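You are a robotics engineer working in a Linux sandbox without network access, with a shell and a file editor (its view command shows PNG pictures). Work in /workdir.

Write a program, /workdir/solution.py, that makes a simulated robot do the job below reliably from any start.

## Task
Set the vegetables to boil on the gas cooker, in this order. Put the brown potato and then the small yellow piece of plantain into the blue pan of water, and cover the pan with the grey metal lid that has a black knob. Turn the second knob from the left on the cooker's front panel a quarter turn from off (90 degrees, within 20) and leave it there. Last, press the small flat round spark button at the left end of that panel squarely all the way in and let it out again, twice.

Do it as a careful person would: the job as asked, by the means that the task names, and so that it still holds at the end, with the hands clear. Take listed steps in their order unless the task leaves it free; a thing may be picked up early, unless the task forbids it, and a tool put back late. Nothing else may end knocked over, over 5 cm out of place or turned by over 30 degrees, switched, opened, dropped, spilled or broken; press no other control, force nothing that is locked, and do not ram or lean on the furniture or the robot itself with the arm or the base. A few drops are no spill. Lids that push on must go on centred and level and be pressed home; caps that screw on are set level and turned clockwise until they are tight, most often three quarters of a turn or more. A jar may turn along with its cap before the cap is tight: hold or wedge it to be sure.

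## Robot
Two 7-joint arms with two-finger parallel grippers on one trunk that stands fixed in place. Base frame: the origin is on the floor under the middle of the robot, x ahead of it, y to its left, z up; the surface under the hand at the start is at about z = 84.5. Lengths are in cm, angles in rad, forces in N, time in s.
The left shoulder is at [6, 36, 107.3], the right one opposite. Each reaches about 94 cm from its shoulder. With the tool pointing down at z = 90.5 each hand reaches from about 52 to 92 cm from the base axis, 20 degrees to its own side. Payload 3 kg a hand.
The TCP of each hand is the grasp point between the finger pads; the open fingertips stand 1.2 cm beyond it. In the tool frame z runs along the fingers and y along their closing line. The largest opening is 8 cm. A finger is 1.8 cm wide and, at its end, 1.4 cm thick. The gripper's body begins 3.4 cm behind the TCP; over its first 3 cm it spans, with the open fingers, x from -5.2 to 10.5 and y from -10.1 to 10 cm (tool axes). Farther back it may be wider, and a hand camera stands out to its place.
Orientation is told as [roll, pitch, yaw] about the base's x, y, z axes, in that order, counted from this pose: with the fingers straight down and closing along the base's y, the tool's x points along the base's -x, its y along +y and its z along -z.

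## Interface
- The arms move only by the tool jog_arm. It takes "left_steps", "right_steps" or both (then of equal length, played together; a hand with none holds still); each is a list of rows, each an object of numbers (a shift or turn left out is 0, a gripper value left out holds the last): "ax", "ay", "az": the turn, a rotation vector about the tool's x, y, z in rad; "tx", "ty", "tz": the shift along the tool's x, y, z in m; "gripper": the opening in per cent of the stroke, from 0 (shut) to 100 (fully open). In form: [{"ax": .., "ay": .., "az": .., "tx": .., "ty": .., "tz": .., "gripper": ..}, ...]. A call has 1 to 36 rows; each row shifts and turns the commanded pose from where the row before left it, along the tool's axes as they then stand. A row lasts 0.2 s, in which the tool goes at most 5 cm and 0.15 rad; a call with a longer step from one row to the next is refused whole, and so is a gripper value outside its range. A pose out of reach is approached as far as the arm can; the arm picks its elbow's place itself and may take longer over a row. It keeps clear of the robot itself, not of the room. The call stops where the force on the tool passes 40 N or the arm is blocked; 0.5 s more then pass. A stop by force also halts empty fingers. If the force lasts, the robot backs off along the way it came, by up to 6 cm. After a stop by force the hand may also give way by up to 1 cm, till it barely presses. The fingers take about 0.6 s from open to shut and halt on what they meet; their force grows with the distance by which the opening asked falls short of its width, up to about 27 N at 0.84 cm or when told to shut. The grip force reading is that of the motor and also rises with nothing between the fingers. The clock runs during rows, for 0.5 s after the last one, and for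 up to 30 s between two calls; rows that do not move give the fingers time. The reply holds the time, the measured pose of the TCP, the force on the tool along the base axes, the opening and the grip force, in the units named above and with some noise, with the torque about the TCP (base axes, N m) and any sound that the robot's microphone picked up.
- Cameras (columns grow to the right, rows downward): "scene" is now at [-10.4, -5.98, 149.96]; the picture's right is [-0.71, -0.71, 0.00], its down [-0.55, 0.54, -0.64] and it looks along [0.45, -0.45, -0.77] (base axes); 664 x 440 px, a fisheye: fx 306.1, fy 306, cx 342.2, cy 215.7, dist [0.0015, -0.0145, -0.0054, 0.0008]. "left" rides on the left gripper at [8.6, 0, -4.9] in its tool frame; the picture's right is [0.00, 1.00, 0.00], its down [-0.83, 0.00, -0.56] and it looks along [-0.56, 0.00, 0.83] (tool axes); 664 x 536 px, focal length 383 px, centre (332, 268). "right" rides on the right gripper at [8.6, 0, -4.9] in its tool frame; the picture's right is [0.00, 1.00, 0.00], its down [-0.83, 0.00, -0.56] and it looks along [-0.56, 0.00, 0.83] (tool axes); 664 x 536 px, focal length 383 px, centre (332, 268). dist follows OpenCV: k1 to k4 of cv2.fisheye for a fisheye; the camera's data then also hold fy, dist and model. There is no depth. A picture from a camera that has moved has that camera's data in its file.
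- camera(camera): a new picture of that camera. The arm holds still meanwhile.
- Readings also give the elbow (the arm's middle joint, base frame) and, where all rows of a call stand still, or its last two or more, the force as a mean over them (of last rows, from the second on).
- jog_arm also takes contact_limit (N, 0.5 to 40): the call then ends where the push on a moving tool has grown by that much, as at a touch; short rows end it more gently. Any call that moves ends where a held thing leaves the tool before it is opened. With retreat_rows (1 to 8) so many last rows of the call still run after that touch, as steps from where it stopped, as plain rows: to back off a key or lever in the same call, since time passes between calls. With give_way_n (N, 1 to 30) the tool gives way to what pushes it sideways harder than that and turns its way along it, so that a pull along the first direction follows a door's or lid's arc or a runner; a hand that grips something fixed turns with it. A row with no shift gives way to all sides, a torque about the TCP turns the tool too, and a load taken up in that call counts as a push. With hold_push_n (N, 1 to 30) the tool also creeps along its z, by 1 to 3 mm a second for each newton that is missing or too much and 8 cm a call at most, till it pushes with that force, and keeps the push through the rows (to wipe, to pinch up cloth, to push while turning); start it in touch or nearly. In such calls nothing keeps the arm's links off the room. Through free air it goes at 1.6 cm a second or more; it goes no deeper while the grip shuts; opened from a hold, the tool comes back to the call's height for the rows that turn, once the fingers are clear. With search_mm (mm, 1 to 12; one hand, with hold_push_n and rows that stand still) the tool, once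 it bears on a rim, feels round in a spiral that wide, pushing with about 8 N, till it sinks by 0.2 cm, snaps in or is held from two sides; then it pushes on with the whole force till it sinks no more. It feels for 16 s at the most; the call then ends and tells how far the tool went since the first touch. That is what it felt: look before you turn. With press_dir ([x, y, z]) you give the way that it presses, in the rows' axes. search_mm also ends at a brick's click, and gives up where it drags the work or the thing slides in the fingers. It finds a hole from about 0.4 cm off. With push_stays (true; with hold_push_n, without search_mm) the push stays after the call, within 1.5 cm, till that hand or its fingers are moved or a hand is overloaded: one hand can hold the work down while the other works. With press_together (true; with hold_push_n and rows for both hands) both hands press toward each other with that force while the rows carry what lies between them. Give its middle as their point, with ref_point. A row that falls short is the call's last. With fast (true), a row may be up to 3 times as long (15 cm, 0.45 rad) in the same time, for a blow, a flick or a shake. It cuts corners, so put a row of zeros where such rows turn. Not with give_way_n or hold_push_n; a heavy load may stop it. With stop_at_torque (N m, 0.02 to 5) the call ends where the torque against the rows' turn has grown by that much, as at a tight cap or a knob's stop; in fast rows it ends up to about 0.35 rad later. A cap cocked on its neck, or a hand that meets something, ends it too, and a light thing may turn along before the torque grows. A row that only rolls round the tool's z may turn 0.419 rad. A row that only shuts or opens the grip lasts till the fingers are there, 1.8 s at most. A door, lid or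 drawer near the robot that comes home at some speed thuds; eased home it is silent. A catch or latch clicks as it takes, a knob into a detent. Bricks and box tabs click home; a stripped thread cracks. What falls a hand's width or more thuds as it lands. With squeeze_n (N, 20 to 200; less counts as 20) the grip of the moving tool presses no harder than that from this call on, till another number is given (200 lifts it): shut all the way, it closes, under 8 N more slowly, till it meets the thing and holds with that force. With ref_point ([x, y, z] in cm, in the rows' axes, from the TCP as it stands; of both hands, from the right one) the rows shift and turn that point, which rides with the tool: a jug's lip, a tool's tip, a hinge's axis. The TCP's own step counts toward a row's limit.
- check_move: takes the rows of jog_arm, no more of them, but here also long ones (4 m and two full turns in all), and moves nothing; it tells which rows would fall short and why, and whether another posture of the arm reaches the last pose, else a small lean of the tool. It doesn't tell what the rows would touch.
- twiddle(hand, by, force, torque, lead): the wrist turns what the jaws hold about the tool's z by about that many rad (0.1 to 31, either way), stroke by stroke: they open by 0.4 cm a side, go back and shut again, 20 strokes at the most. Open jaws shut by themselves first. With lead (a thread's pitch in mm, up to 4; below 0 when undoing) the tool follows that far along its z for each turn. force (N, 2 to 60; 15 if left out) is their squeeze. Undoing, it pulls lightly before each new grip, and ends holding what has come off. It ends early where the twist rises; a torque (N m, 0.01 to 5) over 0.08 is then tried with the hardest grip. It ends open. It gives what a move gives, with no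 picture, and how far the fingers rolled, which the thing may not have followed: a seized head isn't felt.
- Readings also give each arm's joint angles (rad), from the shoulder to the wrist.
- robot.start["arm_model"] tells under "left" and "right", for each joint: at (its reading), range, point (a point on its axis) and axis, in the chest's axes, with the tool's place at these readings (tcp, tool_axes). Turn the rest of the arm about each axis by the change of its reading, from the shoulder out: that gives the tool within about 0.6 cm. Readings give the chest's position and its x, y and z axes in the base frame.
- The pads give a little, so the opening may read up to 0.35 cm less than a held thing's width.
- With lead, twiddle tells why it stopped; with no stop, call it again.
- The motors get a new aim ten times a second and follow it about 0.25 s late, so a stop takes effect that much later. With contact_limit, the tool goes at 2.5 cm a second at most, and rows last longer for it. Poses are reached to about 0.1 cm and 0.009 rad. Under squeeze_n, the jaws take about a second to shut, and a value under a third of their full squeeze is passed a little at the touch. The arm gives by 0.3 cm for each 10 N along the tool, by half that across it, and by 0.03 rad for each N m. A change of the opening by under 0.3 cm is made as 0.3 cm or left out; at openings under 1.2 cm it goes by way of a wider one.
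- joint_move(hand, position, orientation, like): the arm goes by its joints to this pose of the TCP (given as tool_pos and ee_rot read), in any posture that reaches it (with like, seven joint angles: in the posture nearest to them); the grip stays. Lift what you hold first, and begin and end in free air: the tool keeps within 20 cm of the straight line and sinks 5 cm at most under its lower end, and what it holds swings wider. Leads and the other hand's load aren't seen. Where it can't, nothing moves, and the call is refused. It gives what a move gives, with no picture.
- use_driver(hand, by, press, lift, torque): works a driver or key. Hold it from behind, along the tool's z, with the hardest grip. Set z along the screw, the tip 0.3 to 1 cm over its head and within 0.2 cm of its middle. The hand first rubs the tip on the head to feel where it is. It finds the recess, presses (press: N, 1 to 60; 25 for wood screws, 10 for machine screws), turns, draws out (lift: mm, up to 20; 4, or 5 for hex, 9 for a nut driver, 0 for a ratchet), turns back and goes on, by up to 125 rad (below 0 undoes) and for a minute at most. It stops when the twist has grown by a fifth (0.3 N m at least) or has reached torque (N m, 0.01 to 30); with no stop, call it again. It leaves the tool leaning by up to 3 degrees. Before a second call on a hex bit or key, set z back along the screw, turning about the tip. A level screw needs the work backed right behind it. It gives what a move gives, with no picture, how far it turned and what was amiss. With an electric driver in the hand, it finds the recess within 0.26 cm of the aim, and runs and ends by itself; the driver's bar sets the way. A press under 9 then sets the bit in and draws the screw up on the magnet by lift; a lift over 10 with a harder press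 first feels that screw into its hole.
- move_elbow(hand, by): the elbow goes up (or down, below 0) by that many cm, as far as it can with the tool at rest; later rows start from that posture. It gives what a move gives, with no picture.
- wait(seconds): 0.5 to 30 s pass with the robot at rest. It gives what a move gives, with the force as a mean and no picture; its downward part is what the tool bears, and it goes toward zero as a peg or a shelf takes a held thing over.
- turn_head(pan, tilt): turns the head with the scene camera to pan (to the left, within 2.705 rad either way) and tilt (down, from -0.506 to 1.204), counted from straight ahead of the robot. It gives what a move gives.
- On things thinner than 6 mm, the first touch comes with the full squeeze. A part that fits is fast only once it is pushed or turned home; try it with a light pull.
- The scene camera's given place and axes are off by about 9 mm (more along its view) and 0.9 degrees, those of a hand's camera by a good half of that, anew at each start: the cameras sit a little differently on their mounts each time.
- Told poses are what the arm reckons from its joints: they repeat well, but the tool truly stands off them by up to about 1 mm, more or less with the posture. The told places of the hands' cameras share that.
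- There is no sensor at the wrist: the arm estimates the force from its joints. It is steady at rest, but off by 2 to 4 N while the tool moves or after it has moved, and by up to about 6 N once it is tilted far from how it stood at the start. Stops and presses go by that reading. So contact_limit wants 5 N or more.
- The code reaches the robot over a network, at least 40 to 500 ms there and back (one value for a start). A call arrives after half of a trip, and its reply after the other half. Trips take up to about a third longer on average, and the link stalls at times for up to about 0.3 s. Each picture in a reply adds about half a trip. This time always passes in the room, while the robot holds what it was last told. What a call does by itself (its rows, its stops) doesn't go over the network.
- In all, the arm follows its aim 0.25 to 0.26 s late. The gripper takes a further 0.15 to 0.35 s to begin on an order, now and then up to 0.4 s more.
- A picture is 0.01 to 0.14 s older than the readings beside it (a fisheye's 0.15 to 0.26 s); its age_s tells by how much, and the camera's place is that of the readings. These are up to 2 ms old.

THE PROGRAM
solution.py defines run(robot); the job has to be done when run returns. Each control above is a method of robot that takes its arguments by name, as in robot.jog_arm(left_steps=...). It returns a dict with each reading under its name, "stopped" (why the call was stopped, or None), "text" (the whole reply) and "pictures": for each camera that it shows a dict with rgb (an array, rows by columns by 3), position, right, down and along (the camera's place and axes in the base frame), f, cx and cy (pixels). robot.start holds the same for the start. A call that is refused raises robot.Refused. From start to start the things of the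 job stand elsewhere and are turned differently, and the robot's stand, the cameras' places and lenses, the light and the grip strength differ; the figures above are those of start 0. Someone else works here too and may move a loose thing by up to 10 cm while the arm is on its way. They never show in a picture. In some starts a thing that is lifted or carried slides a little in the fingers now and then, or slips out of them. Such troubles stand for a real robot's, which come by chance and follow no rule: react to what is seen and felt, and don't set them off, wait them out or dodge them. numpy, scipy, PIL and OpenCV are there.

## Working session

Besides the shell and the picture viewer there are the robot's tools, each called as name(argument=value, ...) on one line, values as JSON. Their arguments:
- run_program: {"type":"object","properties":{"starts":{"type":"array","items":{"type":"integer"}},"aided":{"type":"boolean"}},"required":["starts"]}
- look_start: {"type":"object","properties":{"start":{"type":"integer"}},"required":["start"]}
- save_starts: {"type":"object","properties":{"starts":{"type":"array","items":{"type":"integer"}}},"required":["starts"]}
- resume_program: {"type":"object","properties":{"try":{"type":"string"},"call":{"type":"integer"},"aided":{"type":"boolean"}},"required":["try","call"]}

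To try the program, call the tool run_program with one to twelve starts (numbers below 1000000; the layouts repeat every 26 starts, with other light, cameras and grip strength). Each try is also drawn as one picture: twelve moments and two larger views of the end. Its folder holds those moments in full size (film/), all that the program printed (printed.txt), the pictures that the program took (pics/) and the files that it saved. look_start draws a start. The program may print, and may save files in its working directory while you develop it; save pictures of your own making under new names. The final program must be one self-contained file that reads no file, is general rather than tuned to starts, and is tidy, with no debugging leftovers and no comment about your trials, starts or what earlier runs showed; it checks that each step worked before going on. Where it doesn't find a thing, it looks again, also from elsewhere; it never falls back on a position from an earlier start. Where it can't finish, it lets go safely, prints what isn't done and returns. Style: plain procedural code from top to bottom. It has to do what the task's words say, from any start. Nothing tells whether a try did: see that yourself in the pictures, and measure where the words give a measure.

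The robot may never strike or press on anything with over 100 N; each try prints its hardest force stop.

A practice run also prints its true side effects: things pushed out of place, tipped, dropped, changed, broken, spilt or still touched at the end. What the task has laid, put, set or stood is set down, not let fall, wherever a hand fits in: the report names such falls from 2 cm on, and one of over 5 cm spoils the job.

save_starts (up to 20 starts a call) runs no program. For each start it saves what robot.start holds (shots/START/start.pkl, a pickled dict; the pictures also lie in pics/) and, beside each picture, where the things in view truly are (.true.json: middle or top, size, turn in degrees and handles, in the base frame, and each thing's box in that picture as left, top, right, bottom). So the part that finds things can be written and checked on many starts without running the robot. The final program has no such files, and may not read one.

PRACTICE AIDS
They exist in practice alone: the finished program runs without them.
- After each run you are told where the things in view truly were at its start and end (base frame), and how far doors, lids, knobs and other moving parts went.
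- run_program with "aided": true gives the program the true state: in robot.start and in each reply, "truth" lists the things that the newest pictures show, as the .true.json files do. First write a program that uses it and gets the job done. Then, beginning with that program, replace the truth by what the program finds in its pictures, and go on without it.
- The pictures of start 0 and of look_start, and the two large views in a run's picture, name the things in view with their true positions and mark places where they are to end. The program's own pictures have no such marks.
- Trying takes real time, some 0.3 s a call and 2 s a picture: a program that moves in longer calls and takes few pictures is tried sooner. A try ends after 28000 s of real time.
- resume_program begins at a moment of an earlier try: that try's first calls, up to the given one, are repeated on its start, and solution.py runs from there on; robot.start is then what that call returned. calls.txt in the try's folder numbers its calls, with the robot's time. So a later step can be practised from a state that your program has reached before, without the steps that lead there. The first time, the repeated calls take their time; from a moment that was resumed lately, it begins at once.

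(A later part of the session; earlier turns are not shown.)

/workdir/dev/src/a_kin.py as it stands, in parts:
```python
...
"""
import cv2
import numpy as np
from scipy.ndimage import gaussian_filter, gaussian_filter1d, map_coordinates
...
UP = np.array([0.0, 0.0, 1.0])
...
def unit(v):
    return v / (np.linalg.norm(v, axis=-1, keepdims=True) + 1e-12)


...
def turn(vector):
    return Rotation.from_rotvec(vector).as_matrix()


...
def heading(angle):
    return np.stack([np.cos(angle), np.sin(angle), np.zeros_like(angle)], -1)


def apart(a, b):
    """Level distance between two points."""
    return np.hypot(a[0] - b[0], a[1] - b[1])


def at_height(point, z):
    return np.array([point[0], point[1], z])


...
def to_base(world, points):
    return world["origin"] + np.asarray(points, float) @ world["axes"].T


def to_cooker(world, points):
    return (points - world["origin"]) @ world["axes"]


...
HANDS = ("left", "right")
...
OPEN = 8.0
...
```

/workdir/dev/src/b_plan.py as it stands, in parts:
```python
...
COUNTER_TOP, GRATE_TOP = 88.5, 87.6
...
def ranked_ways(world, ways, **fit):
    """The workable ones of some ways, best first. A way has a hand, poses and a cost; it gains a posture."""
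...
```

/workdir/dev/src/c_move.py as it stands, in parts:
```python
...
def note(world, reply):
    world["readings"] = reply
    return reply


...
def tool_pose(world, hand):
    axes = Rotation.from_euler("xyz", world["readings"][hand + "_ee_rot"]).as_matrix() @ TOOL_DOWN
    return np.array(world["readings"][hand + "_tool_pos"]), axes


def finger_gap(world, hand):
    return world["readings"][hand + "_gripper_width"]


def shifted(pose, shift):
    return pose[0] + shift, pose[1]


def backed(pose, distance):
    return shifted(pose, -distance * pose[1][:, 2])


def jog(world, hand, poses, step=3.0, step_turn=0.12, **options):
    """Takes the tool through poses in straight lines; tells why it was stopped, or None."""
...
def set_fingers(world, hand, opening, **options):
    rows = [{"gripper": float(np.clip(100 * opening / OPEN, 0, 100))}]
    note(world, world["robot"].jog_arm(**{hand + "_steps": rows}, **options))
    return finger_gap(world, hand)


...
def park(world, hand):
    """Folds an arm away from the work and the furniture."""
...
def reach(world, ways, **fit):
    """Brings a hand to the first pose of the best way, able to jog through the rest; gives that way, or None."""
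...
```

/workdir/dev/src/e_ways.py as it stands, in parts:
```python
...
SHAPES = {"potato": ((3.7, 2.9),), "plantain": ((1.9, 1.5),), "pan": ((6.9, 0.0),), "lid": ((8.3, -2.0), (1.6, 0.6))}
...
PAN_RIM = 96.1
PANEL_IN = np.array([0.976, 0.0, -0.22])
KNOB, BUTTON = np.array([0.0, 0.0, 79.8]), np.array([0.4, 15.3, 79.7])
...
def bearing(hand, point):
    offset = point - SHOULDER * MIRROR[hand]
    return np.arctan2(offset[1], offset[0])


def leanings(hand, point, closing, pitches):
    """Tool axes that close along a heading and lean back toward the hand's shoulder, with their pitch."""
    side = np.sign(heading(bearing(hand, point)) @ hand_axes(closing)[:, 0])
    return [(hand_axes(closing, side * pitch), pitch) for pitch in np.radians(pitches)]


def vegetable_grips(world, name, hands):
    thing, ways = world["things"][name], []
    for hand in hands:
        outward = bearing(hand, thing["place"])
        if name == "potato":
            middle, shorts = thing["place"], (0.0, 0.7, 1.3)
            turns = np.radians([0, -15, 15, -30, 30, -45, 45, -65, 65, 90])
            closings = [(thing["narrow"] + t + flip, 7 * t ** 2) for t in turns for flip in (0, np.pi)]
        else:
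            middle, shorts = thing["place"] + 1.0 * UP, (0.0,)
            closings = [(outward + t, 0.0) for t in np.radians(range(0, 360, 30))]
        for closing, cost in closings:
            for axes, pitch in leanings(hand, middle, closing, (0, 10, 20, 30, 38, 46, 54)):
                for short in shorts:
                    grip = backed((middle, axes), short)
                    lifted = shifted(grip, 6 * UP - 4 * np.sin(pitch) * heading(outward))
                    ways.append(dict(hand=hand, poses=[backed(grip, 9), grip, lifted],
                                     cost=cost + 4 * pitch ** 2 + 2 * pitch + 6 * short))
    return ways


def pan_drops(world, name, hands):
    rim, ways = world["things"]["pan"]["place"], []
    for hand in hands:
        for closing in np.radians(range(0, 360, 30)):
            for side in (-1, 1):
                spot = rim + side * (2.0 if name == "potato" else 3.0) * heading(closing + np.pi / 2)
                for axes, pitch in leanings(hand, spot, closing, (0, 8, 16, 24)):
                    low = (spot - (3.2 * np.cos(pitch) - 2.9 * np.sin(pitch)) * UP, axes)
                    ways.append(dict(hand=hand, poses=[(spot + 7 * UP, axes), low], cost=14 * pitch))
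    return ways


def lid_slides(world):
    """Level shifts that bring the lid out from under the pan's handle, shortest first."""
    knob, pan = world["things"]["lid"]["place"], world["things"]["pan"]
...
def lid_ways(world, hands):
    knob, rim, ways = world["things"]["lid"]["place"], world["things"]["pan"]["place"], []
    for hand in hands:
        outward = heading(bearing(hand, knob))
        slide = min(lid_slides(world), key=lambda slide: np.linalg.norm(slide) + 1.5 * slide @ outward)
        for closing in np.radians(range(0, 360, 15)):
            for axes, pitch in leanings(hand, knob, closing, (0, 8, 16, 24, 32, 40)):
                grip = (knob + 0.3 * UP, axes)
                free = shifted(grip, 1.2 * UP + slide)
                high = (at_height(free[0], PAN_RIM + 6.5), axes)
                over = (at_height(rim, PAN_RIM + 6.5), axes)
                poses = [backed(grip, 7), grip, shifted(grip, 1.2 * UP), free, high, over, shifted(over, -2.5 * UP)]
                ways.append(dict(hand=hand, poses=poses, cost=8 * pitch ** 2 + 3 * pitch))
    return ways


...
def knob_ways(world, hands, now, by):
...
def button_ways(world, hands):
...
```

View /workdir/view/a.png

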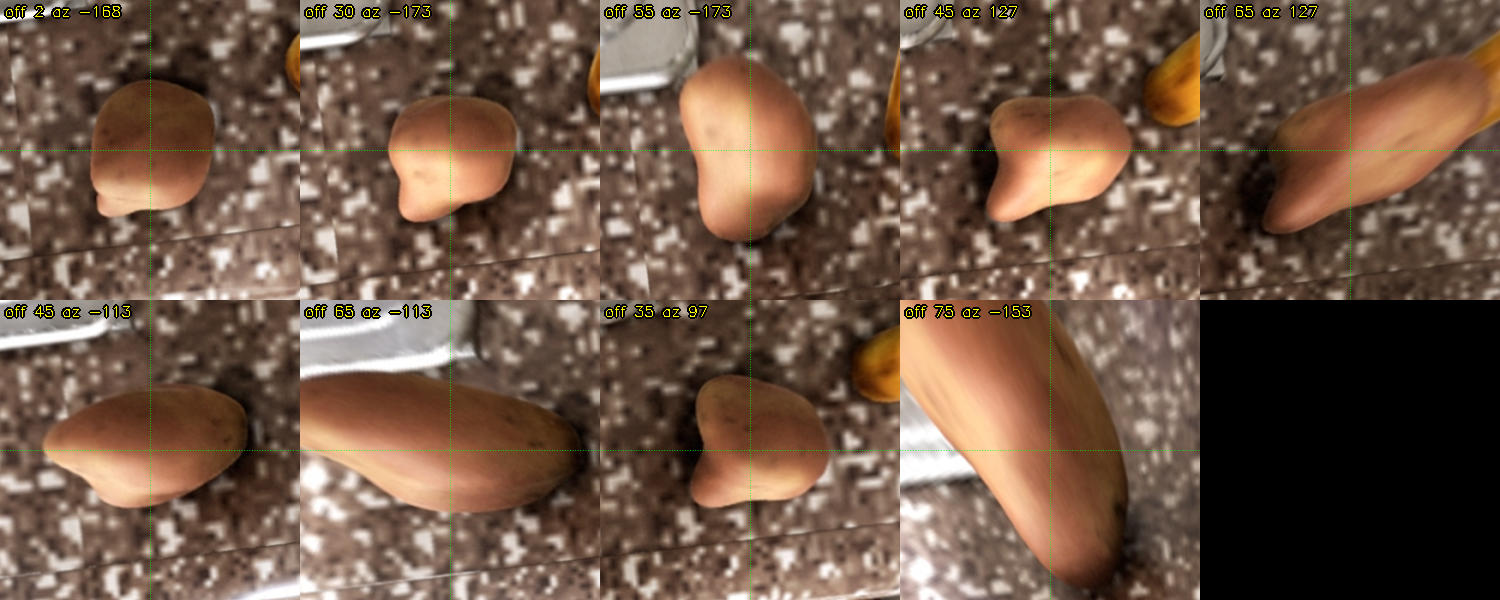

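```bash
cd /workdir/dev; python - <<'E'
s=open('src/e_ways.py').read()
a=s.index("def vegetable_grips")
s=s[:a]+'''def viewing_pose(eye, target, down):
    """The tool pose that has its camera at the eye, aimed at the target, with the picture's down toward `down`."""
    along = unit(target - eye)
    right = unit(np.cross(down, along))
    axes = np.stack([right, np.cross(along, right), along], 1) @ CAMERA_AXES.T
    return eye - axes @ CAMERA_PLACE, axes


def top_views(world, target, hands):
    """Ways to see a place from three sides above it."""
    ways = []
    for hand in hands:
        outward = bearing(hand, target)
        for back in (0, 4, 8, 12):
            for angle in outward + np.radians(range(0, 360, 45)):
                middle = viewing_pose(target + 19 * UP - back * heading(outward), target, -heading(angle))
                poses = [shifted(middle, 6 * heading(angle + t)) for t in np.radians([60, -60, 180])]
                ways.append(dict(hand=hand, poses=poses, cost=0.4 * back))
    return ways


def panel_views(world, target, hands):
    ways = []
    for hand in hands:
        for rise in np.radians([35, 45, 55]):
            for side in np.radians([0, -20, 20]):
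                eye = target + 21 * world["axes"] @ (np.sin(rise) * UP - np.cos(rise) * heading(side))
                for down in (UP, -UP):
                    ways.append(dict(hand=hand, poses=[viewing_pose(eye, target, down)], cost=3 * rise + 3 * abs(side)))
    return ways


'''+s[a:]
s=s.replace('''def pan_drops(world, name, hands):
    rim, ways = world["things"]["pan"]["place"], []
    for hand in hands:
        for closing in np.radians(range(0, 360, 30)):
            for side in (-1, 1):
                spot = rim + side * (2.0 if name == "potato" else 3.0) * heading(closing + np.pi / 2)
                for axes, pitch in leanings(hand, spot, closing, (0, 8, 16, 24)):
                    low = (spot - (3.2 * np.cos(pitch) - 2.9 * np.sin(pitch)) * UP, axes)
                    ways.append(dict(hand=hand, poses=[(spot + 7 * UP, axes), low], cost=14 * pitch))
    return ways
''','''def pan_drops(world, name, hands):
    """Ways to lower a vegetable into the pan, off its middle, till the hand is just over the rim."""
    rim, ways = world["things"]["pan"]["place"], []
    taken = [thing["place"] for thing in world["in pan"].values()]
    for hand in hands:
        for closing in np.radians(range(0, 360, 20)):
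            for side in (-1, 1):
                spot = rim + side * (2.0 if name == "potato" else 3.0) * heading(closing + np.pi / 2)
                crowding = sum(3 * max(5.0 - apart(spot, place), 0) for place in taken)
                for axes, pitch in leanings(hand, spot, closing, (0, 6, 12, 18, 24)):
                    low = (spot - (3.2 * np.cos(pitch) - 2.9 * np.sin(pitch)) * UP, axes)
                    ways.append(dict(hand=hand, poses=[(spot + 6.5 * UP, axes), low], cost=14 * pitch + crowding))
    return ways
''')
s=s.replace('''                poses = [backed(grip, 7), grip, shifted(grip, 1.2 * UP), free, high, over, shifted(over, -2.5 * UP)]
''','''                poses = [backed(grip, 8), grip, shifted(grip, 1.2 * UP), free, high, over,
                         shifted(over, -2.5 * UP), backed(over, 1.0)]
''')
open('src/e_ways.py','w').write(s)
E
cat > src/g_job.py <<'E'
# ---------------------------------------------------------------- finding things

def in_pan(world, place):
    return apart(place, world["things"]["pan"]["place"]) < PAN_RADIUS - 0.5 and place[2] < PAN_RIM


def face(world, point):
    """Turns the head to a point and takes a picture."""
    offset = point - HEAD
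    note(world, world["robot"].turn_head(pan=float(np.arctan2(offset[1], offset[0])),
                                         tilt=float(np.arctan2(-offset[2], np.hypot(*offset[:2])))))
    return snap(world, "scene")


def search(world, name):
    """Yields places where a thing seems to be: first from the head, then from a hand over the worktops."""
    for hand in set(HANDS) - world["parked"]:
        park(world, hand)
    for point in ((20, 20, 90), (20, 45, 90), (25, -10, 90)):
        yield from glimpses(world, face(world, to_base(world, point)), name)[:2]
    for point in SEARCH_POINTS:
        way = reach(world, [dict(way, poses=way["poses"][2:]) for way in top_views(world, to_base(world, point), HANDS)])
        if way:
            yield from glimpses(world, snap(world, way["hand"]), name)[:1]


def inspect(world, name, place, hands):
    """Measures a thing from three sides above its supposed place; tells whether it is there."""
    for _ in range(4):
        way = reach(world, top_views(world, place, hands)) or reach(world, top_views(world, place, HANDS))
        if not way:
            return False
        sightings = []
        for pose in way["poses"]:
            jog(world, way["hand"], [pose], step=4.0)
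            seen = sight(world, snap(world, way["hand"]), name, place)
            if seen is None:
                break
            sightings.append(seen)
            if apart(seen["place"], place) > 3.5:
                break
        thing = measure(world, name, sightings) if len(sightings) == 3 else None
        if thing:
            world["things"][name] = thing
            return True
        if not sightings:
            return False
        place = sightings[-1]["place"]
    return False


def locate(world, name, choose_hands):
    """Looks for a thing where it was last seen and then everywhere else, and measures it."""
    last = [world["things"][name]["place"]] if name in world["things"] else []
    for place in itertools.chain(last, search(world, name)):
        world["things"][name] = dict(place=place, narrow=None)
        if inspect(world, name, place, choose_hands(world, name)):
            return
        del world["things"][name]
    raise RuntimeError(f"the {name} was not found")


# ---------------------------------------------------------------- the vegetables

def vegetable_ways(world, name):
    """Grips of a vegetable, each with the added cost of reaching into the pan with that hand."""
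    ways = []
    for hand in HANDS:
        drops = ranked_ways(world, pan_drops(world, name, [hand]), opening=WIDTH[name], ignore=("pan", name, "other arm"))
        if drops:
            ways += [dict(way, cost=way["cost"] + drops[0]["cost"]) for way in vegetable_grips(world, name, [hand])]
    return ways


def vegetable_hands(world, name):
    ranked = ranked_ways(world, vegetable_ways(world, name), opening=APPROACH_GAP[name], ignore=(name, "other arm"))
    return [ranked[0]["hand"]] if ranked else HANDS


def holds(world, hand, name):
    if name == "plantain":
        return world["readings"][hand + "_grip_force"] > 1.0 and plantain_in_hand(world, hand)
    return finger_gap(world, hand) > 0.6 * WIDTH[name]


def close_gently(world, hand):
    """Closes on the soft plantain in small steps till it is just held."""
    for opening in np.arange(WIDTH["plantain"] - 0.35, 1.9, -0.31):
        set_fingers(world, hand, opening)
        if note(world, world["robot"].wait(seconds=0.5))[hand + "_grip_force"] > 2.5:
            return


def still_there(world, hand, name):
    """Whether a last look from the hand shows the thing where it was measured."""
    place = world["things"][name]["place"]
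    seen = sight(world, snap(world, hand), name, place)
    if seen is not None and apart(seen["place"], place) < 1.2:
        return True
    if seen is not None:
        world["things"][name]["place"] = seen["place"]
    return False


def withdraw(world, hand, name, pose):
    """Opens the fingers and takes them back to a pose clear of the thing."""
    set_fingers(world, hand, APPROACH_GAP[name])
    jog(world, hand, [pose])
    set_fingers(world, hand, OPEN)


def pick_up(world, name):
    """Takes a measured vegetable and lifts it; gives the hand that holds it, or None."""
    way = reach(world, vegetable_ways(world, name), opening=APPROACH_GAP[name], ignore=(name,))
    if not way:
        return None
    hand, (above, grip, lifted) = way["hand"], way["poses"]
    if not still_there(world, hand, name):
        return None
    set_fingers(world, hand, APPROACH_GAP[name])
    if not (jog(world, hand, [backed(grip, 5)]) or jog(world, hand, [grip], step=0.4, contact_limit=9)):
        if name == "plantain":
            close_gently(world, hand)
        else:
            set_fingers(world, hand, 0)
        jog(world, hand, [shifted(grip, 1.0 * UP)], step=0.5)
        if holds(world, hand, name) and not jog(world, hand, [lifted], step=1.5) and holds(world, hand, name):
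            world["held"] = (hand, name)
            return hand
    withdraw(world, hand, name, above)
    return None


def lower_into_pan(world, hand, name):
    """Carries the held vegetable into the pan and lets it go there; tells whether it is seen in the pan."""
    for _ in range(4):
        aimed = world["things"]["pan"]["place"]
        way = reach(world, pan_drops(world, name, [hand]), opening=finger_gap(world, hand),
                    load=SHAPES[name][0][0], ignore=("pan",))
        if not holds(world, hand, name):
            world["held"] = None
            set_fingers(world, hand, OPEN)
            return False
        if not way:
            continue
        if not look_at_pan(world, snap(world, hand)):
            find_pan(world)
            continue
        shift = world["things"]["pan"]["place"] - aimed
        if np.linalg.norm(shift) > 2.0:
            continue
        over, low = (shifted(pose, shift) for pose in way["poses"])
        jog(world, hand, [over, (at_height(low[0], PAN_RIM + 3.5), low[1])])
        jog(world, hand, [low], step=0.4, contact_limit=7)
        if tool_pose(world, hand)[0][2] > PAN_RIM - 1.0 and holds(world, hand, name):
            jog(world, hand, [over])
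            continue
        set_fingers(world, hand, max(finger_gap(world, hand), WIDTH[name]) + 0.8)
        world["held"] = None
        jog(world, hand, [over], step=2.0)
        set_fingers(world, hand, OPEN)
        return look_into_pan(world, snap(world, hand), name)
    raise RuntimeError(f"the {name} could not be brought into the pan")


def put_in_pan(world, name):
    for _ in range(8):
        locate(world, name, vegetable_hands)
        if in_pan(world, world["things"][name]["place"]):
            world["in pan"][name] = world["things"].pop(name)
            return
        hand = pick_up(world, name)
        if hand:
            del world["things"][name]
            if lower_into_pan(world, hand, name):
                return
    raise RuntimeError(f"the {name} could not be taken")


# ---------------------------------------------------------------- the lid

def lid_hands(world, name):
    ranked = ranked_ways(world, lid_ways(world, HANDS), opening=APPROACH_GAP[name], ignore=(name, "other arm"))
    return [ranked[0]["hand"]] if ranked else HANDS


def lid_is_on(world, place):
    return apart(place, world["things"]["pan"]["place"]) < 1.0 and abs(place[2] - PAN_RIM - LID_KNOB_RISE) < 1.0


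def move_lid(world):
    """Takes the measured lid by its knob and sets it on the pan; tells whether it is seen there."""
    way = reach(world, lid_ways(world, HANDS), opening=APPROACH_GAP["lid"], ignore=("lid",))
    if not way or not still_there(world, way["hand"], "lid"):
        return False
    hand, (above, grip, raised, free, high, over, low, clear) = way["hand"], way["poses"]
    set_fingers(world, hand, APPROACH_GAP["lid"])
    if jog(world, hand, [backed(grip, 3)]) or jog(world, hand, [grip], step=0.4, contact_limit=9):
        withdraw(world, hand, "lid", above)
        return False
    set_fingers(world, hand, 0)
    for pose, step in ((raised, 0.6), (free, 1.5), (high, 2.0), (over, 2.5)):
        if holds(world, hand, "lid"):
            world["held"] = (hand, "lid")
            jog(world, hand, [pose], step=step)
    if not holds(world, hand, "lid"):
        world["held"] = None
        world["things"]["lid"]["place"] = at_height(tool_pose(world, hand)[0], GRATE_TOP + LID_KNOB_RISE)
        withdraw(world, hand, "lid", (at_height(tool_pose(world, hand)[0], high[0][2]), high[1]))
        return False
    jog(world, hand, [shifted(low, -0.5 * UP)], step=0.2, contact_limit=6)
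    world["held"] = None
    withdraw(world, hand, "lid", clear)
    place = world["things"]["pan"]["place"] + LID_KNOB_RISE * UP
    world["things"]["lid"]["place"] = place
    return True


def cover_pan(world):
    for _ in range(7):
        locate(world, "lid", lid_hands)
        if lid_is_on(world, world["things"]["lid"]["place"]):
            return
        move_lid(world)
    raise RuntimeError("the lid could not be set on the pan")


# ---------------------------------------------------------------- the panel

def view_panel(world, hands):
    """Measures the panel from close by and gives the second knob's angle, clockwise from off."""
    for v in (6, 3, 9, 0):
        views = [panel_views(world, to_base(world, KNOB + [0, v, 0]), choice) for choice in (hands, HANDS)]
        way = reach(world, views[0]) or reach(world, views[1])
        angle = read_panel(world, snap(world, way["hand"])) if way else None
        if angle is not None:
            return angle
    raise RuntimeError("the cooker's knobs were not found")


def turn_knob(world):
    ranked = ranked_ways(world, knob_ways(world, HANDS, 0.0, np.pi / 2), opening=None, ignore=("other arm",))
    hands = [ranked[0]["hand"]] if ranked else HANDS
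    for _ in range(5):
        angle = view_panel(world, hands)
        if abs(angle - np.pi / 2) < np.radians(9):
            return
        way = reach(world, knob_ways(world, HANDS, angle, np.pi / 2 - angle), opening=None)
        if not way:
            continue
        hand, (before, grip, half, turned, after) = way["hand"], way["poses"]
        set_fingers(world, hand, 2.6)
        if not jog(world, hand, [grip], step=0.3, contact_limit=9) and set_fingers(world, hand, 0) > 0.5:
            jog(world, hand, [half, turned], step_turn=0.1, stop_at_torque=1.5)
        set_fingers(world, hand, 2.6)
        jog(world, hand, [backed(tool_pose(world, hand), 2.8)], step=1.5)
        set_fingers(world, hand, OPEN)
    raise RuntimeError("the knob could not be set to a quarter turn")


def press_once(world, hand, near):
    """Pushes the button till it clicks and bottoms, and lets it out; tells whether it clicked."""
    inward = world["axes"] @ PANEL_IN
    jog(world, hand, [near], step=1.0)
    clicked = False
    for force in (14, 22, 30):
        reply = note(world, world["robot"].jog_arm(**{hand + "_steps": [{"tz": 0.0}] * 3}, hold_push_n=force,
                                                   press_dir=(inward @ tool_pose(world, hand)[1]).tolist()))
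        clicked = "heard: click" in reply["text"]
        if clicked or reply["stopped"]:
            break
    jog(world, hand, [shifted(near, -0.5 * inward)], step=1.0)
    return clicked


def press_button(world):
    presses = 0
    for _ in range(4):
        way = reach(world, button_ways(world, HANDS), opening=None)
        if way:
            hand, (before, pressed) = way["hand"], way["poses"]
            shift = button_shift(world, snap(world, hand))
            set_fingers(world, hand, 0)
            near = shifted(pressed, shift - 0.9 * world["axes"] @ PANEL_IN)
            while presses < 2 and press_once(world, hand, near):
                presses += 1
            jog(world, hand, [before])
            set_fingers(world, hand, OPEN)
            if presses == 2:
                return
        view_panel(world, HANDS)
    raise RuntimeError(f"the button clicked {presses} times out of two")


# ---------------------------------------------------------------- the job

def let_go(world):
    """Sets down what is still held and takes the hands out of the way."""
    for hand in set(HANDS) - world["parked"]:
        set_fingers(world, hand, OPEN)
        park(world, hand)


def run(robot):
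    world = {"robot": robot, "readings": robot.start, "random": np.random.default_rng(0),
             "things": {}, "in pan": {}, "parked": set(), "held": None}
    steps = [("finding the cooker", set_up, ()),
             ("potato into the pan", put_in_pan, ("potato",)),
             ("plantain into the pan", put_in_pan, ("plantain",)),
             ("lid on the pan", cover_pan, ()),
             ("knob a quarter turn", turn_knob, ()),
             ("spark button twice", press_button, ())]
    for index, (_, step, arguments) in enumerate(steps):
        try:
            step(world, *arguments)
        except (RuntimeError, robot.Refused) as problem:
            print(f"Stopped: {problem}. Not done: {', '.join(title for title, _, _ in steps[index:])}.")
            break
    else:
        print("All steps are done.")
    let_go(world)
E
cat > src/f_truth.py <<'E'
CAMERA_PLACE = np.array([8.6, 0.0, -4.9]); _al = unit(np.array([-0.5623, 0, 0.8269]))
CAMERA_AXES = np.stack([[0, 1, 0], np.cross(_al, [0, 1, 0]), _al], 1)
HEAD = np.array([-14.0, 0, 153]); PAN_RADIUS = 6.85; LID_KNOB_RISE = 4.1
WIDTH = {"potato": 5.6, "plantain": 3.7, "lid": 3.2}; APPROACH_GAP = {"potato": 8.0, "plantain": 6.0, "lid": 5.5}
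SEARCH_POINTS = [(10, 36, 90), (30, 36, 90), (18, 6, 92), (40, 6, 90), (20, -17, 90), (40, -17, 90)]
FULL = {"potato": "potato", "plantain": "fried plantain piece", "pan": "milk pan", "lid": "pot lid"}
def snap(world, camera):
    r = world["robot"].camera(camera=camera); p = r["pictures"][camera]; p["T"] = {t["name"]: t for t in r["truth"]}; return p
def true_place(world, T, name):
    t = T.get(FULL[name])
    if t is None: return None
    c = np.array(t["centre"])
    if name == "pan": return at_height(c - 7 * heading(np.radians(t["yaw"])), PAN_RIM)
    return c + 1.8 * UP * (name == "lid")
def glimpses(world, picture, name):
    p = true_place(world, picture["T"], name)
    return [] if p is None else [p + np.r_[world["random"].normal(size=2), 0]]
def sight(world, picture, name, place):
    p = true_place(world, picture["T"], name)
    return None if p is None else dict(place=p, t=picture["T"][FULL[name]])
def measure(world, name, sightings):
    t = sightings[-1]["t"]
    return dict(place=sightings[-1]["place"], narrow=np.radians(t.get("yaw", 0) + (115 if t["tilt"] < 10 else 95)))
def plantain_in_hand(world, hand):
    p = true_place(world, snap(world, hand)["T"], "plantain")
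    return p is not None and np.linalg.norm(p - tool_pose(world, hand)[0]) < 3
def look_at_pan(world, picture):
    p = true_place(world, picture["T"], "pan")
    if p is not None: world["things"]["pan"] = dict(place=p, handle=heading(np.radians(picture["T"]["milk pan"]["yaw"])))
    return p is not None
def look_into_pan(world, picture, name):
    p = true_place(world, picture["T"], name)
    if p is None or not in_pan(world, p): return False
    world["in pan"][name] = dict(place=p); return True
def read_panel(world, picture):
    t = picture["T"].get("front left ring knob"); return t and np.radians(t["now"])
def button_shift(world, picture): return np.zeros(3)
def set_up(world):
    T = {t["name"]: t for t in world["robot"].start["truth"]}; k = T["front left ring knob"]
    world["origin"] = at_height(k["centre"], 0); world["axes"] = turn(UP * np.round(np.arctan2(k["axis"][1], k["axis"][0]) / 0.0872665) * 0.0872665)
    look_at_pan(world, {"T": T})
    for hand in HANDS: park(world, hand)
    picture = face(world, to_base(world, (20, 20, 90)))
    for name in ("potato", "plantain", "lid"):
        for place in glimpses(world, picture, name)[:1]: world["things"][name] = dict(place=place, narrow=None)
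E
cat > src/z_debug.py <<'E'


import pickle, sys, time, traceback
_plain_run = run
_DEBUG = {"shots": [], "log": None, "world": None, "skip": set()}
def _say(*a):
    if _DEBUG["log"] is None: _DEBUG["log"] = open("log.txt", "w")
    print(*a, file=_DEBUG["log"], flush=True)
def _stack():
    return ">".join(f.name for f in traceback.extract_stack() if f.filename.endswith("solution.py") and not f.name.startswith(("_", "<")) and f.name not in ("run", "call", "traced"))
class _Spy:
    def __init__(self, robot): self._r = robot; self.start = robot.start; self.Refused = robot.Refused; self.n = 0
    def __getattr__(self, name):
        def call(**k):
            w = _DEBUG["world"]
            try: r = getattr(self._r, name)(**k)
            except self.Refused as e: _say("  REFUSED", name, _stack(), e); raise
            self.n += 1
            if name == "camera":
                c = k["camera"]; p = r["pictures"][c]
                state = {x: w.get(x) for x in ("origin", "axes", "mounts")}; state["things"] = {n: dict(t) for n, t in w["things"].items()}
                _DEBUG["shots"].append(dict(n=self.n, tag=_stack(), hand=c, pic={x: y for x, y in p.items() if x != "rgb"}, png=cv2.imencode(".png", p["rgb"])[1], truth=r.get("truth"), state=state,
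                                            r={x: y for x, y in w["readings"].items() if x not in ("pictures", "truth", "text")}))
                _say(self.n, "pic", len(_DEBUG["shots"]) - 1, c, _stack())
            else:
                h = k.get("hand") or ("left" if "left_steps" in k else "right")
                heard = [l for l in r["text"].split("\n") if l.startswith("heard")]
                tcp = np.round(to_cooker(w, np.array(r[h + "_tool_pos"])), 1).tolist() if "origin" in w else r[h + "_tool_pos"]
                _say(self.n, "t%.0f" % r["time"], name[:5], h[0], _stack().split(">", 1)[-1], tcp, "w", r[h + "_gripper_width"], r[h + "_grip_force"], "F", r[h + "_contact_force"], *heard, "STOP " + r["stopped"][:110] if r["stopped"] else "")
            return r
        return call
def _trace(name):
    f = globals()[name]
    def traced(*a, **k):
        t = time.process_time(); out = f(*a, **k); w = _DEBUG["world"]
        def short(x):
            if isinstance(x, dict): return {n: short(v) for n, v in x.items() if n in ("hand", "cost", "total", "place", "narrow", "score", "misfit")}
            if isinstance(x, list): return [short(v) for v in x]
            if isinstance(x, np.ndarray) and x.shape == (3,) and x[2] > 50: return np.round(to_cooker(w, x), 2).tolist()
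            if isinstance(x, np.ndarray): return np.round(x, 2).tolist()
            return round(float(x), 2) if isinstance(x, float) else x
        _say("   =", name, *[x for x in a if isinstance(x, str)], "->", short(out), "cpu %.1f" % (time.process_time() - t)); return out
    globals()[name] = traced
for _n in "reach park measure glimpses sight still_there look_at_pan look_into_pan read_panel button_shift plantain_in_hand".split():
    if _n in globals(): _trace(_n)
_plain_set_up = set_up
def set_up(world):
    _DEBUG["world"] = world; _plain_set_up(world); _say("   = origin", world["origin"], np.degrees(np.arctan2(world["axes"][1, 0], world["axes"][0, 0])))
def run(robot):
    try: _plain_run(_Spy(robot))
    finally:
        start = {k: v for k, v in robot.start.items()}
        pickle.dump(dict(shots=_DEBUG["shots"], start=start), open("data.pkl", "wb"))
E
python - <<'E'
s=open('src/a_kin.py').read().replace("import cv2\n","import itertools\n\nimport cv2\n"); open('src/a_kin.py','w').write(s)
s=open('src/e_ways.py').read()
s=s.replace('''        if name == "potato":
            middle, shorts = thing["place"], (0.0, 0.7, 1.3)
            turns = np.radians([0, -15, 15, -30, 30, -45, 45, -65, 65, 90])
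            closings = [(thing["narrow"] + t + flip, 7 * t ** 2) for t in turns for flip in (0, np.pi)]
        else:
            middle, shorts = thing["place"] + 1.0 * UP, (0.0,)
            closings = [(outward + t, 0.0) for t in np.radians(range(0, 360, 30))]
''','''        middle, shorts = (thing["place"], (0.0, 0.7, 1.3)) if name == "potato" else (thing["place"] + 1.0 * UP, (0.0,))
        if name == "potato" and thing["narrow"] is not None:
            turns = np.radians([0, -15, 15, -30, 30, -45, 45, -65, 65, 90])
            closings = [(thing["narrow"] + t + flip, 7 * t ** 2) for t in turns for flip in (0, np.pi)]
        else:
            closings = [(outward + t, 0.0) for t in np.radians(range(0, 360, 30))]
''')
open('src/e_ways.py','w').write(s)
E
cat src/a_kin.py src/b_plan.py src/c_move.py src/e_ways.py src/f_truth.py src/g_job.py src/z_debug.py > ../solution.py; python -c "
import runpy; runpy.run_path('/workdir/solution.py')"; df -h /workdir | tail -1; du -sh /workdir/runs
```

```text
/dev/vda        252G  2.0G   80G   3% /
378M	/workdir/runs
```

run_program(starts=[0,13,16], aided=true)

```text
start 0: the program crashed; ended at 133 s after 90 calls; force stops 0; side effects: none; picture: runs/010_start0/film.png
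truly, at the start (base frame, cm): potato middle [84.1, -40.8, 91.2], turned 142.0 degrees; milk pan middle [44.3, -57.6, 91.9], turned -135.0 degrees; fried plantain piece middle [63.0, -17.7, 89.9], turned -49.0 degrees; pot lid middle [37.8, -74.6, 89.9], turned -135.0 degrees; front left ring knob middle [31.7, -44.0, 79.8], turned to 0.0 degrees (shut 0.0, open 150.0); spark button middle [43.1, -33.7, 79.6], slid to -0.0 (shut 0.0, open 0.3)
truly, at the end (base frame, cm): milk pan middle [44.3, -57.5, 91.9], turned -135.0 degrees; fried plantain piece middle [49.2, -48.5, 90.0], turned -134.0 degrees; pot lid middle [49.1, -52.7, 98.4], turned -132.0 degrees; front left ring knob middle [31.7, -44.0, 79.8], turned to 0.0 degrees (shut 0.0, open 150.0); spark button middle [43.1, -33.7, 79.6], slid to -0.0 (shut 0.0, open 0.3); pan support middle [57.4, -60.7, 86.1], turned -135.0 degrees; burner cap middle [65.5, -68.9, 86.3], turned -135.0 degrees; burner cap middle [32.5, -69.3, 86.3], turned -135.0 degrees; back left ring knob middle [37.3, -38.3, 79.8], turned to 0.0 degrees (shut 0.0, open 150.0); pan support middle [40.7, -77.4, 86.1], turned -135.0 degrees; front right ring knob middle [26.0, -49.6, 79.8], turned to 0.0 degrees (shut 0.0, open 150.0); burner cap middle [48.8, -85.6, 86.3], turned -135.0 degrees
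truly, parts that move: front left ring knob turns from 0 (shut) to 150 (open) degrees: 0 at the start, 0 to 0 on the way, 0 at the end; spark button slides from 0 (shut) to 3 (open) mm: -0 at the start, -0 to -0 on the way, -0 at the end; front right ring knob turns from 0 (shut) to 150 (open) degrees: 0 at the start, 0 to 0 on the way, 0 at the end; back left ring knob turns from 0 (shut) to 150 (open) degrees: 0 at the start, 0 to 0 on the way, 0 at the end; hot tap turns from 0 (shut) to 120 (open) degrees: 0 at the start, 0 to 0 on the way, 0 at the end; oven door turns from 0 (shut) to 88 (open) degrees: -0 at the start, -0 to -0 on the way, -0 at the end; oven knob turns from 0 (shut) to 190 (open) degrees: 0 at the start, 0 to 0 on the way, 0 at the end
Traceback (most recent call last):
  File "solution.py", line 1043, in run
    try: _plain_run(_Spy(robot))
         ~~~~~~~~~~^^^^^^^^^^^^^
  File "solution.py", line 987, in run
    step(world, *arguments)
    ~~~~^^^^^^^^^^^^^^^^^^^
  File "solution.py", line 893, in cover_pan
    locate(world, "lid", lid_hands)
    ~~~~~~^^^^^^^^^^^^^^^^^^^^^^^^^
  File "solution.py", line 729, in locate
    if inspect(world, name, place, choose_hands(world, name)):
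                                   ~~~~~~~~~~~~^^^^^^^^^^^^^
  File "solution.py", line 855, in lid_hands
    ranked = ranked_ways(world, lid_ways(world, HANDS), opening=APPROACH_GAP[name], ignore=(name, "other arm"))
                                ~~~~~~~~^^^^^^^^^^^^^^
  File "solution.py", line 579, in lid_ways
    slide = min(lid_slides(world), key=lambda slide: np.linalg.norm(slide) + 1.5 * slide @ outward)
ValueError: min() iterable argument is empty

start 13: the program ran to its end; ended at 92 s after 60 calls; force stops 0; side effects: potato on the floor; potato was dropped, not set down; picture: runs/010_start13/film.png
truly, at the start (base frame, cm): potato middle [96.0, -11.4, 91.2], turned 5.0 degrees; milk pan middle [77.0, -49.4, 91.9], turned -90.0 degrees; fried plantain piece middle [71.1, -18.8, 89.9], turned -82.0 degrees; pot lid middle [84.5, -66.0, 89.9], turned -90.0 degrees; front left ring knob middle [58.5, -48.7, 79.8], turned to 0.0 degrees (shut 0.0, open 150.0); spark button middle [59.3, -33.4, 79.6], slid to -0.0 (shut 0.0, open 0.3); front right ring knob middle [58.5, -56.7, 79.8], turned to 0.0 degrees (shut 0.0, open 150.0); back right ring knob middle [58.5, -64.7, 79.8], turned to 0.0 degrees (shut 0.0, open 150.0); back left ring knob middle [58.5, -40.7, 79.8], turned to 0.0 degrees (shut 0.0, open 150.0)
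truly, at the end (base frame, cm): milk pan middle [77.0, -49.4, 91.9], turned -90.0 degrees; fried plantain piece middle [71.1, -18.8, 89.9], turned -82.0 degrees; pot lid middle [84.5, -66.0, 89.9], turned -90.0 degrees; front left ring knob middle [58.5, -48.7, 79.8], turned to 0.0 degrees (shut 0.0, open 150.0)
truly, parts that move: front left ring knob turns from 0 (shut) to 150 (open) degrees: 0 at the start, 0 to 0 on the way, 0 at the end; spark button slides from 0 (shut) to 3 (open) mm: -0 at the start, -0 to -0 on the way, -0 at the end; front right ring knob turns from 0 (shut) to 150 (open) degrees: 0 at the start, 0 to 0 on the way, 0 at the end; back right ring knob turns from 0 (shut) to 150 (open) degrees: 0 at the start, 0 to 0 on the way, 0 at the end; back left ring knob turns from 0 (shut) to 150 (open) degrees: 0 at the start, 0 to 0 on the way, 0 at the end; oven knob turns from 0 (shut) to 190 (open) degrees: 0 at the start, 0 to 0 on the way, 0 at the end; hot tap turns from 0 (shut) to 120 (open) degrees: 0 at the start, 0 to 0 on the way, 0 at the end
Stopped: the potato was not found. Not done: potato into the pan, plantain into the pan, lid on the pan, knob a quarter turn, spark button twice.

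start 16: the program crashed; ended at 155 s after 114 calls; force stops 0; side effects: plantain piece broken; picture: runs/010_start16/film.png
truly, at the start (base frame, cm): potato middle [95.9, 27.9, 91.2], turned -65.0 degrees; milk pan middle [82.0, -14.4, 91.9], turned -90.0 degrees; fried plantain piece middle [74.7, 24.4, 89.9], turned 6.0 degrees; pot lid middle [89.5, -31.0, 89.9], turned -90.0 degrees; front left ring knob middle [63.5, -13.7, 79.8], turned to 0.0 degrees (shut 0.0, open 150.0); spark button middle [64.3, 1.6, 79.6], slid to -0.0 (shut 0.0, open 0.3); back right ring knob middle [63.5, -29.7, 79.8], turned to 0.0 degrees (shut 0.0, open 150.0); front right ring knob middle [63.5, -21.7, 79.8], turned to 0.0 degrees (shut 0.0, open 150.0); oven knob middle [63.5, -38.2, 79.8], turned to 0.0 degrees (shut 0.0, open 190.0)
truly, at the end (base frame, cm): potato middle [82.2, -8.4, 90.5], turned 120.0 degrees; milk pan middle [81.9, -14.2, 91.9], turned -87.0 degrees; pot lid middle [81.8, -7.5, 98.4], turned -93.0 degrees; front left ring knob middle [63.5, -13.7, 79.8], turned to 0.0 degrees (shut 0.0, open 150.0); pan support middle [93.5, -7.4, 86.1], turned -90.0 degrees; burner cap middle [105.0, -7.4, 86.3], turned -90.0 degrees; burner cap middle [82.0, -31.0, 86.3], turned -90.0 degrees; back left ring knob middle [63.5, -5.7, 79.8], turned to 0.0 degrees (shut 0.0, open 150.0); pan support middle [93.5, -31.0, 86.1], turned -90.0 degrees; front right ring knob middle [63.5, -21.7, 79.8], turned to 0.0 degrees (shut 0.0, open 150.0); back right ring knob middle [63.5, -29.7, 79.8], turned to 0.0 degrees (shut 0.0, open 150.0); burner cap middle [105.0, -31.0, 86.3], turned -90.0 degrees
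truly, parts that move: front left ring knob turns from 0 (shut) to 150 (open) degrees: 0 at the start, 0 to 0 on the way, 0 at the end; spark button slides from 0 (shut) to 3 (open) mm: -0 at the start, -0 to -0 on the way, -0 at the end; back right ring knob turns from 0 (shut) to 150 (open) degrees: 0 at the start, 0 to 0 on the way, 0 at the end; front right ring knob turns from 0 (shut) to 150 (open) degrees: 0 at the start, 0 to 0 on the way, 0 at the end; oven knob turns from 0 (shut) to 190 (open) degrees: 0 at the start, 0 to 0 on the way, 0 at the end; hot tap turns from 0 (shut) to 120 (open) degrees: 0 at the start, 0 to 0 on the way, 0 at the end; tap spout turns from -50 (shut) to 50 (open) degrees: -42 at the start, -42 to -42 on the way, -42 at the end; back left ring knob turns from 0 (shut) to 150 (open) degrees: 0 at the start, 0 to 0 on the way, 0 at the end
Traceback (most recent call last):
  File "solution.py", line 1043, in run
    try: _plain_run(_Spy(robot))
         ~~~~~~~~~~^^^^^^^^^^^^^
  File "solution.py", line 987, in run
    step(world, *arguments)
    ~~~~^^^^^^^^^^^^^^^^^^^
  File "solution.py", line 893, in cover_pan
    locate(world, "lid", lid_hands)
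    ~~~~~~^^^^^^^^^^^^^^^^^^^^^^^^^
  File "solution.py", line 729, in locate
    if inspect(world, name, place, choose_hands(world, name)):
                                   ~~~~~~~~~~~~^^^^^^^^^^^^^
  File "solution.py", line 855, in lid_hands
    ranked = ranked_ways(world, lid_ways(world, HANDS), opening=APPROACH_GAP[name], ignore=(name, "other arm"))
                                ~~~~~~~~^^^^^^^^^^^^^^
  File "solution.py", line 579, in lid_ways
    slide = min(lid_slides(world), key=lambda slide: np.linalg.norm(slide) + 1.5 * slide @ outward)
ValueError: min() iterable argument is empty
```

```bash
cd /workdir; grep -v "joint\|= sight" runs/010_start13/log.txt | head -42 | cut -c1-220; echo; grep -v "joint\|= sight" runs/010_start16/log.txt | sed -n '14,90p' | cut -c1-200
```

```text
   = look_at_pan -> True cpu 0.0
   = park left -> True cpu 0.0
   = park right -> True cpu 0.0
6 t9 turn_ r set_up>face [-53.4, -19.9, 104.4] w 8.02 0.1 F [1.2, 0.7, 0.3] 
7 pic 0 scene set_up>set_up>face>snap
   = glimpses potato -> [[37.63, 37.17, 91.2]] cpu 0.0
   = glimpses plantain -> [[13.24, 30.0, 89.9]] cpu 0.0
   = glimpses lid -> [[25.46, -16.94, 91.7]] cpu 0.0
   = origin [ 58.5 -48.7   0. ] 0.0
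   = reach -> {'hand': 'right', 'cost': 2.6, 'total': 4.04} cpu 0.2
11 t17 jog_a r locate>inspect>jog [32.9, 41.2, 100.6] w 8.02 0.1 F [-1.9, 3.2, -1.7] 
12 pic 1 right put_in_pan>locate>inspect>snap
13 t19 jog_a r locate>inspect>jog [35.8, 31.3, 100.6] w 8.02 0.1 F [-1.4, -1.3, -1.7] 
14 pic 2 right put_in_pan>locate>inspect>snap
15 t20 jog_a r locate>inspect>jog [25.6, 33.8, 100.5] w 8.02 0.1 F [-2.1, 1.2, -2.4] 
16 pic 3 right put_in_pan>locate>inspect>snap
   = measure potato -> {'place': [37.5, 37.3, 91.2], 'narrow': 2.09} cpu 0.0
   = reach -> {'hand': 'right', 'cost': 15.16, 'total': 20.39} cpu 0.6
19 pic 4 right put_in_pan>pick_up>still_there>snap
   = still_there right potato -> True cpu 0.0
20 t26 jog_a r pick_up>set_fingers [29.1, 37.3, 97.3] w 8.02 0.0 F [-2.3, 1.4, -3.3] 
21 t27 jog_a r pick_up>jog [32.4, 37.3, 94.8] w 8.02 0.0 F [-1.5, 0.7, -1.4] 
22 t30 jog_a r pick_up>jog [36.4, 37.3, 92.1] w 8.02 0.0 F [-3.1, 0.3, 1.8] 
23 t32 jog_a r pick_up>set_fingers [36.4, 37.3, 92.2] w 5.43 26.8 F [-1.7, 0.8, 2.4] 
24 t33 jog_a r pick_up>jog [36.5, 37.2, 92.8] w 5.43 27.0 F [-2.0, 2.2, -3.7] 
25 t35 jog_a r pick_up>jog [33.3, 36.5, 98.0] w 5.43 26.5 F [-2.4, 2.0, -4.8] 
26 t39 jog_a r lower_into_pan>reach>jog [19.2, 9.7, 102.5] w 0.0 21.5 F [0.8, 1.6, -1.0] STOP stopped in row 15 (right hand): the held thing left the tool; the commanded pose is now the measured one
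27 t40 jog_a r lower_into_pan>reach>jog [17.8, 4.5, 102.6] w 0.0 21.2 F [1.7, 2.3, -0.9] heard: thud 
   = reach -> {'hand': 'right', 'cost': 0.0, 'total': 1.01} cpu 0.5
28 t42 jog_a r lower_into_pan>set_fingers [17.8, 4.4, 102.6] w 8.02 0.0 F [-0.1, 2.6, -0.7] 
   = park right -> True cpu 0.0
33 t51 turn_ r locate>search>face [-59.8, -19.1, 104.4] w 8.02 0.0 F [1.7, 0.3, 0.2] 
34 pic 5 scene put_in_pan>locate>search>face>snap
   = glimpses potato -> [[106.6, -24.85, 2.4]] cpu 0.0
   = reach -> None cpu 0.1
   = reach -> None cpu 0.1
35 t53 turn_ r locate>search>face [-59.8, -19.1, 104.4] w 8.02 0.1 F [1.6, 0.2, 0.1] 
36 pic 6 scene put_in_pan>locate>search>face>snap
   = glimpses potato -> [[104.6, -27.07, 2.4]] cpu 0.0
   = reach -> None cpu 0.1
   = reach -> None cpu 0.1
37 t56 turn_ r locate>search>face [-59.8, -19.1, 104.4] w 8.02 0.0 F [1.6, 0.2, 0.1] 

14 pic 2 left put_in_pan>locate>inspect>snap
15 t20 jog_a l locate>inspect>jog [22.2, 42.3, 101.4] w 7.99 0.0 F [-1.1, 2.4, -0.1] 
16 pic 3 left put_in_pan>locate>inspect>snap
   = measure potato -> {'place': [32.4, 41.6, 91.2], 'narrow': 0.87} cpu 0.0
17 t22 jog_a l pick_up>reach>jog [27.4, 44.0, 98.3] w 7.99 0.0 F [-2.2, 2.3, 0.6] 
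   = reach -> {'hand': 'left', 'cost': 9.43, 'total': 10.44} cpu 0.2
18 pic 4 left put_in_pan>pick_up>still_there>snap
   = still_there left potato -> True cpu 0.0
19 t24 jog_a l pick_up>set_fingers [27.4, 44.0, 98.3] w 7.99 0.1 F [-1.4, 1.9, 0.8] 
20 t25 jog_a l pick_up>jog [29.6, 42.9, 95.1] w 7.99 0.1 F [-1.4, 3.7, 1.5] 
21 t28 jog_a l pick_up>jog [32.3, 41.6, 91.3] w 7.99 0.1 F [-1.4, 3.2, -1.6] 
22 t30 jog_a l pick_up>set_fingers [32.3, 41.6, 91.2] w 5.63 26.9 F [0.1, 2.8, 0.1] 
23 t31 jog_a l pick_up>jog [32.4, 41.6, 92.2] w 5.63 26.4 F [-1.7, 1.6, -2.4] 
24 t32 jog_a l pick_up>jog [30.0, 41.8, 97.1] w 5.63 26.4 F [-1.6, 2.4, -0.6] 
25 t35 jog_a l lower_into_pan>reach>jog [16.8, 7.2, 102.6] w 5.61 26.4 F [-1.6, 2.1, -0.4] 
   = reach -> {'hand': 'left', 'cost': 4.4, 'total': 7.69} cpu 0.3
31 pic 5 left put_in_pan>lower_into_pan>snap
   = look_at_pan -> True cpu 0.0
32 t44 jog_a l lower_into_pan>jog [16.8, 7.3, 99.7] w 5.47 22.5 F [-0.8, 1.9, -0.8] 
33 t48 jog_a l lower_into_pan>jog [16.7, 7.3, 93.9] w 5.47 22.3 F [-2.0, 1.6, -0.1] 
34 t49 jog_a l lower_into_pan>set_fingers [16.8, 7.3, 93.9] w 6.44 0.1 F [-0.9, 2.8, 1.0] 
35 t51 jog_a l lower_into_pan>jog [16.7, 7.3, 102.6] w 6.47 0.1 F [-0.6, 1.1, 1.5] 
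36 t52 jog_a l lower_into_pan>set_fingers [16.7, 7.3, 102.6] w 7.97 0.0 F [-0.7, 0.7, 1.3] 
37 pic 6 left put_in_pan>lower_into_pan>snap
   = look_into_pan potato -> True cpu 0.0
   = reach -> {'hand': 'left', 'cost': 0.0, 'total': 0.76} cpu 0.2
40 t58 jog_a l locate>inspect>jog [6.5, 37.7, 100.0] w 7.97 0.0 F [-0.8, 1.8, 0.8] 
41 pic 7 left put_in_pan>locate>inspect>snap
42 t60 jog_a l locate>inspect>jog [16.7, 36.1, 100.0] w 7.97 0.1 F [-1.6, 1.0, -0.3] 
43 pic 8 left put_in_pan>locate>inspect>snap
44 t61 jog_a l locate>inspect>jog [10.1, 28.0, 99.9] w 7.97 0.1 F [0.2, 2.7, -0.4] 
45 pic 9 left put_in_pan>locate>inspect>snap
   = measure plantain -> {'place': [11.2, 38.1, 89.9], 'narrow': 2.11} cpu 0.0
   = reach -> {'hand': 'left', 'cost': 7.62, 'total': 8.85} cpu 0.3
48 pic 10 left put_in_pan>pick_up>still_there>snap
   = still_there left plantain -> True cpu 0.0
49 t66 jog_a l pick_up>set_fingers [11.2, 38.1, 99.9] w 5.96 0.0 F [-1.0, 0.7, 0.6] 
50 t67 jog_a l pick_up>jog [11.2, 38.1, 95.9] w 5.96 0.0 F [-1.8, 2.0, 0.3] 
51 t70 jog_a l pick_up>jog [11.2, 38.1, 90.9] w 5.96 0.0 F [-1.7, 0.6, 1.7] 
52 t71 jog_a l pick_up>close_gently>set_fingers [11.2, 38.1, 90.9] w 3.37 25.7 F [-1.1, 1.7, 0.4] 
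53 t72 wait r pick_up>close_gently [-47.7, 3.1, 111.5] w 7.99 0.0 F [-1.8, -1.3, -0.5] 
54 t73 jog_a l pick_up>close_gently>set_fingers [11.2, 38.1, 90.9] w 3.11 2.3 F [-1.0, 1.8, 0.1] 
55 t74 wait r pick_up>close_gently [-47.7, 3.1, 111.5] w 7.99 0.2 F [-1.6, -1.1, -0.7] 
56 t76 jog_a l pick_up>close_gently>set_fingers [11.2, 38.1, 90.9] w 2.94 9.4 F [-1.1, 1.8, 0.2] 
57 t77 wait r pick_up>close_gently [-47.7, 3.1, 111.5] w 7.99 0.1 F [-1.7, -1.4, -0.7] 
58 t78 jog_a l pick_up>jog [11.2, 38.0, 91.9] w 2.94 8.9 F [-2.2, 1.0, -0.4] 
59 pic 11 left put_in_pan>pick_up>holds>plantain_in_hand>snap
   = plantain_in_hand left -> True cpu 0.0
60 t80 jog_a l pick_up>jog [11.2, 38.2, 96.9] w 2.94 9.0 F [-1.4, 0.4, -0.7] 
61 pic 12 left put_in_pan>pick_up>holds>plantain_in_hand>snap
   = plantain_in_hand left -> True cpu 0.0
62 t82 jog_a l lower_into_pan>reach>jog [16.4, 8.5, 102.5] w 2.94 8.6 F [-2.2, 1.1, 0.6] 
   = reach -> {'hand': 'left', 'cost': 7.62, 'total': 8.65} cpu 0.2
63 pic 13 left put_in_pan>lower_into_pan>holds>plantain_in_hand>snap
   = plantain_in_hand left -> True cpu 0.0
64 pic 14 left put_in_pan>lower_into_pan>snap
   = look_at_pan -> True cpu 0.0
65 t84 jog_a l lower_into_pan>jog [16.4, 8.6, 99.6] w 2.94 9.4 F [-0.9, 2.7, 0.6] 
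66 t87 jog_a l lower_into_pan>jog [16.3, 8.6, 93.9] w 2.94 8.9 F [-2.4, 1.0, 0.3] 
67 t89 jog_a l lower_into_pan>set_fingers [16.3, 8.6, 94.0] w 4.45 0.1 F [-0.4, -1.0, 2.3] 
68 t90 jog_a l lower_into_pan>jog [16.3, 8.6, 102.5] w 4.54 0.1 F [-1.6, 1.7, -1.4] 
69 t91 jog_a l lower_into_pan>set_fingers [16.3, 8.6, 102.5] w 7.99 0.2 F [-1.6, 1.7, -1.1] 
70 pic 15 left put_in_pan>lower_into_pan>snap
   = look_into_pan plantain -> True cpu 0.0
   = park left -> True cpu 0.2
76 t107 jog_a r locate>inspect>reach>jog [23.8, -11.8, 101.9] w 7.99 0.0 F [-0.5, -0.3, -1.1] 
   = reach -> {'hand': 'right', 'cost': 1.0, 'total': 2.32} cpu 0.3
77 t108 jog_a r locate>inspect>jog [23.8, -11.8, 101.9] w 7.99 0.1 F [-1.5, -1.1, -1.2] 
78 pic 16 right cover_pan>locate>inspect>snap
79 t110 jog_a r locate>inspect>jog [24.5, -22.3, 101.9] w 7.99 0.1 F [-0.5, -0.6, -0.6] 
80 pic 17 right cover_pan>locate>inspect>snap
81 t111 jog_a r locate>inspect>jog [15.1, -17.5, 101.7] w 7.99 0.0 F [-1.9, -0.5, -1.0] 
82 pic 18 right cover_pan>locate>inspect>snap
   = measure lid -> {'place': [26.0, -17.3, 91.7], 'narrow': 0.44} cpu 0.0
83 t113 jog_a r move_lid>reach>jog [23.8, -17.3, 99.7] w 7.99 0.0 F [-1.5, -0.1, -0.9] 
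   = reach -> {'hand': 'right', 'cost': 1.46, 'total': 3.43} cpu 0.7
84 pic 19 right cover_pan>move_lid>still_there>snap
```

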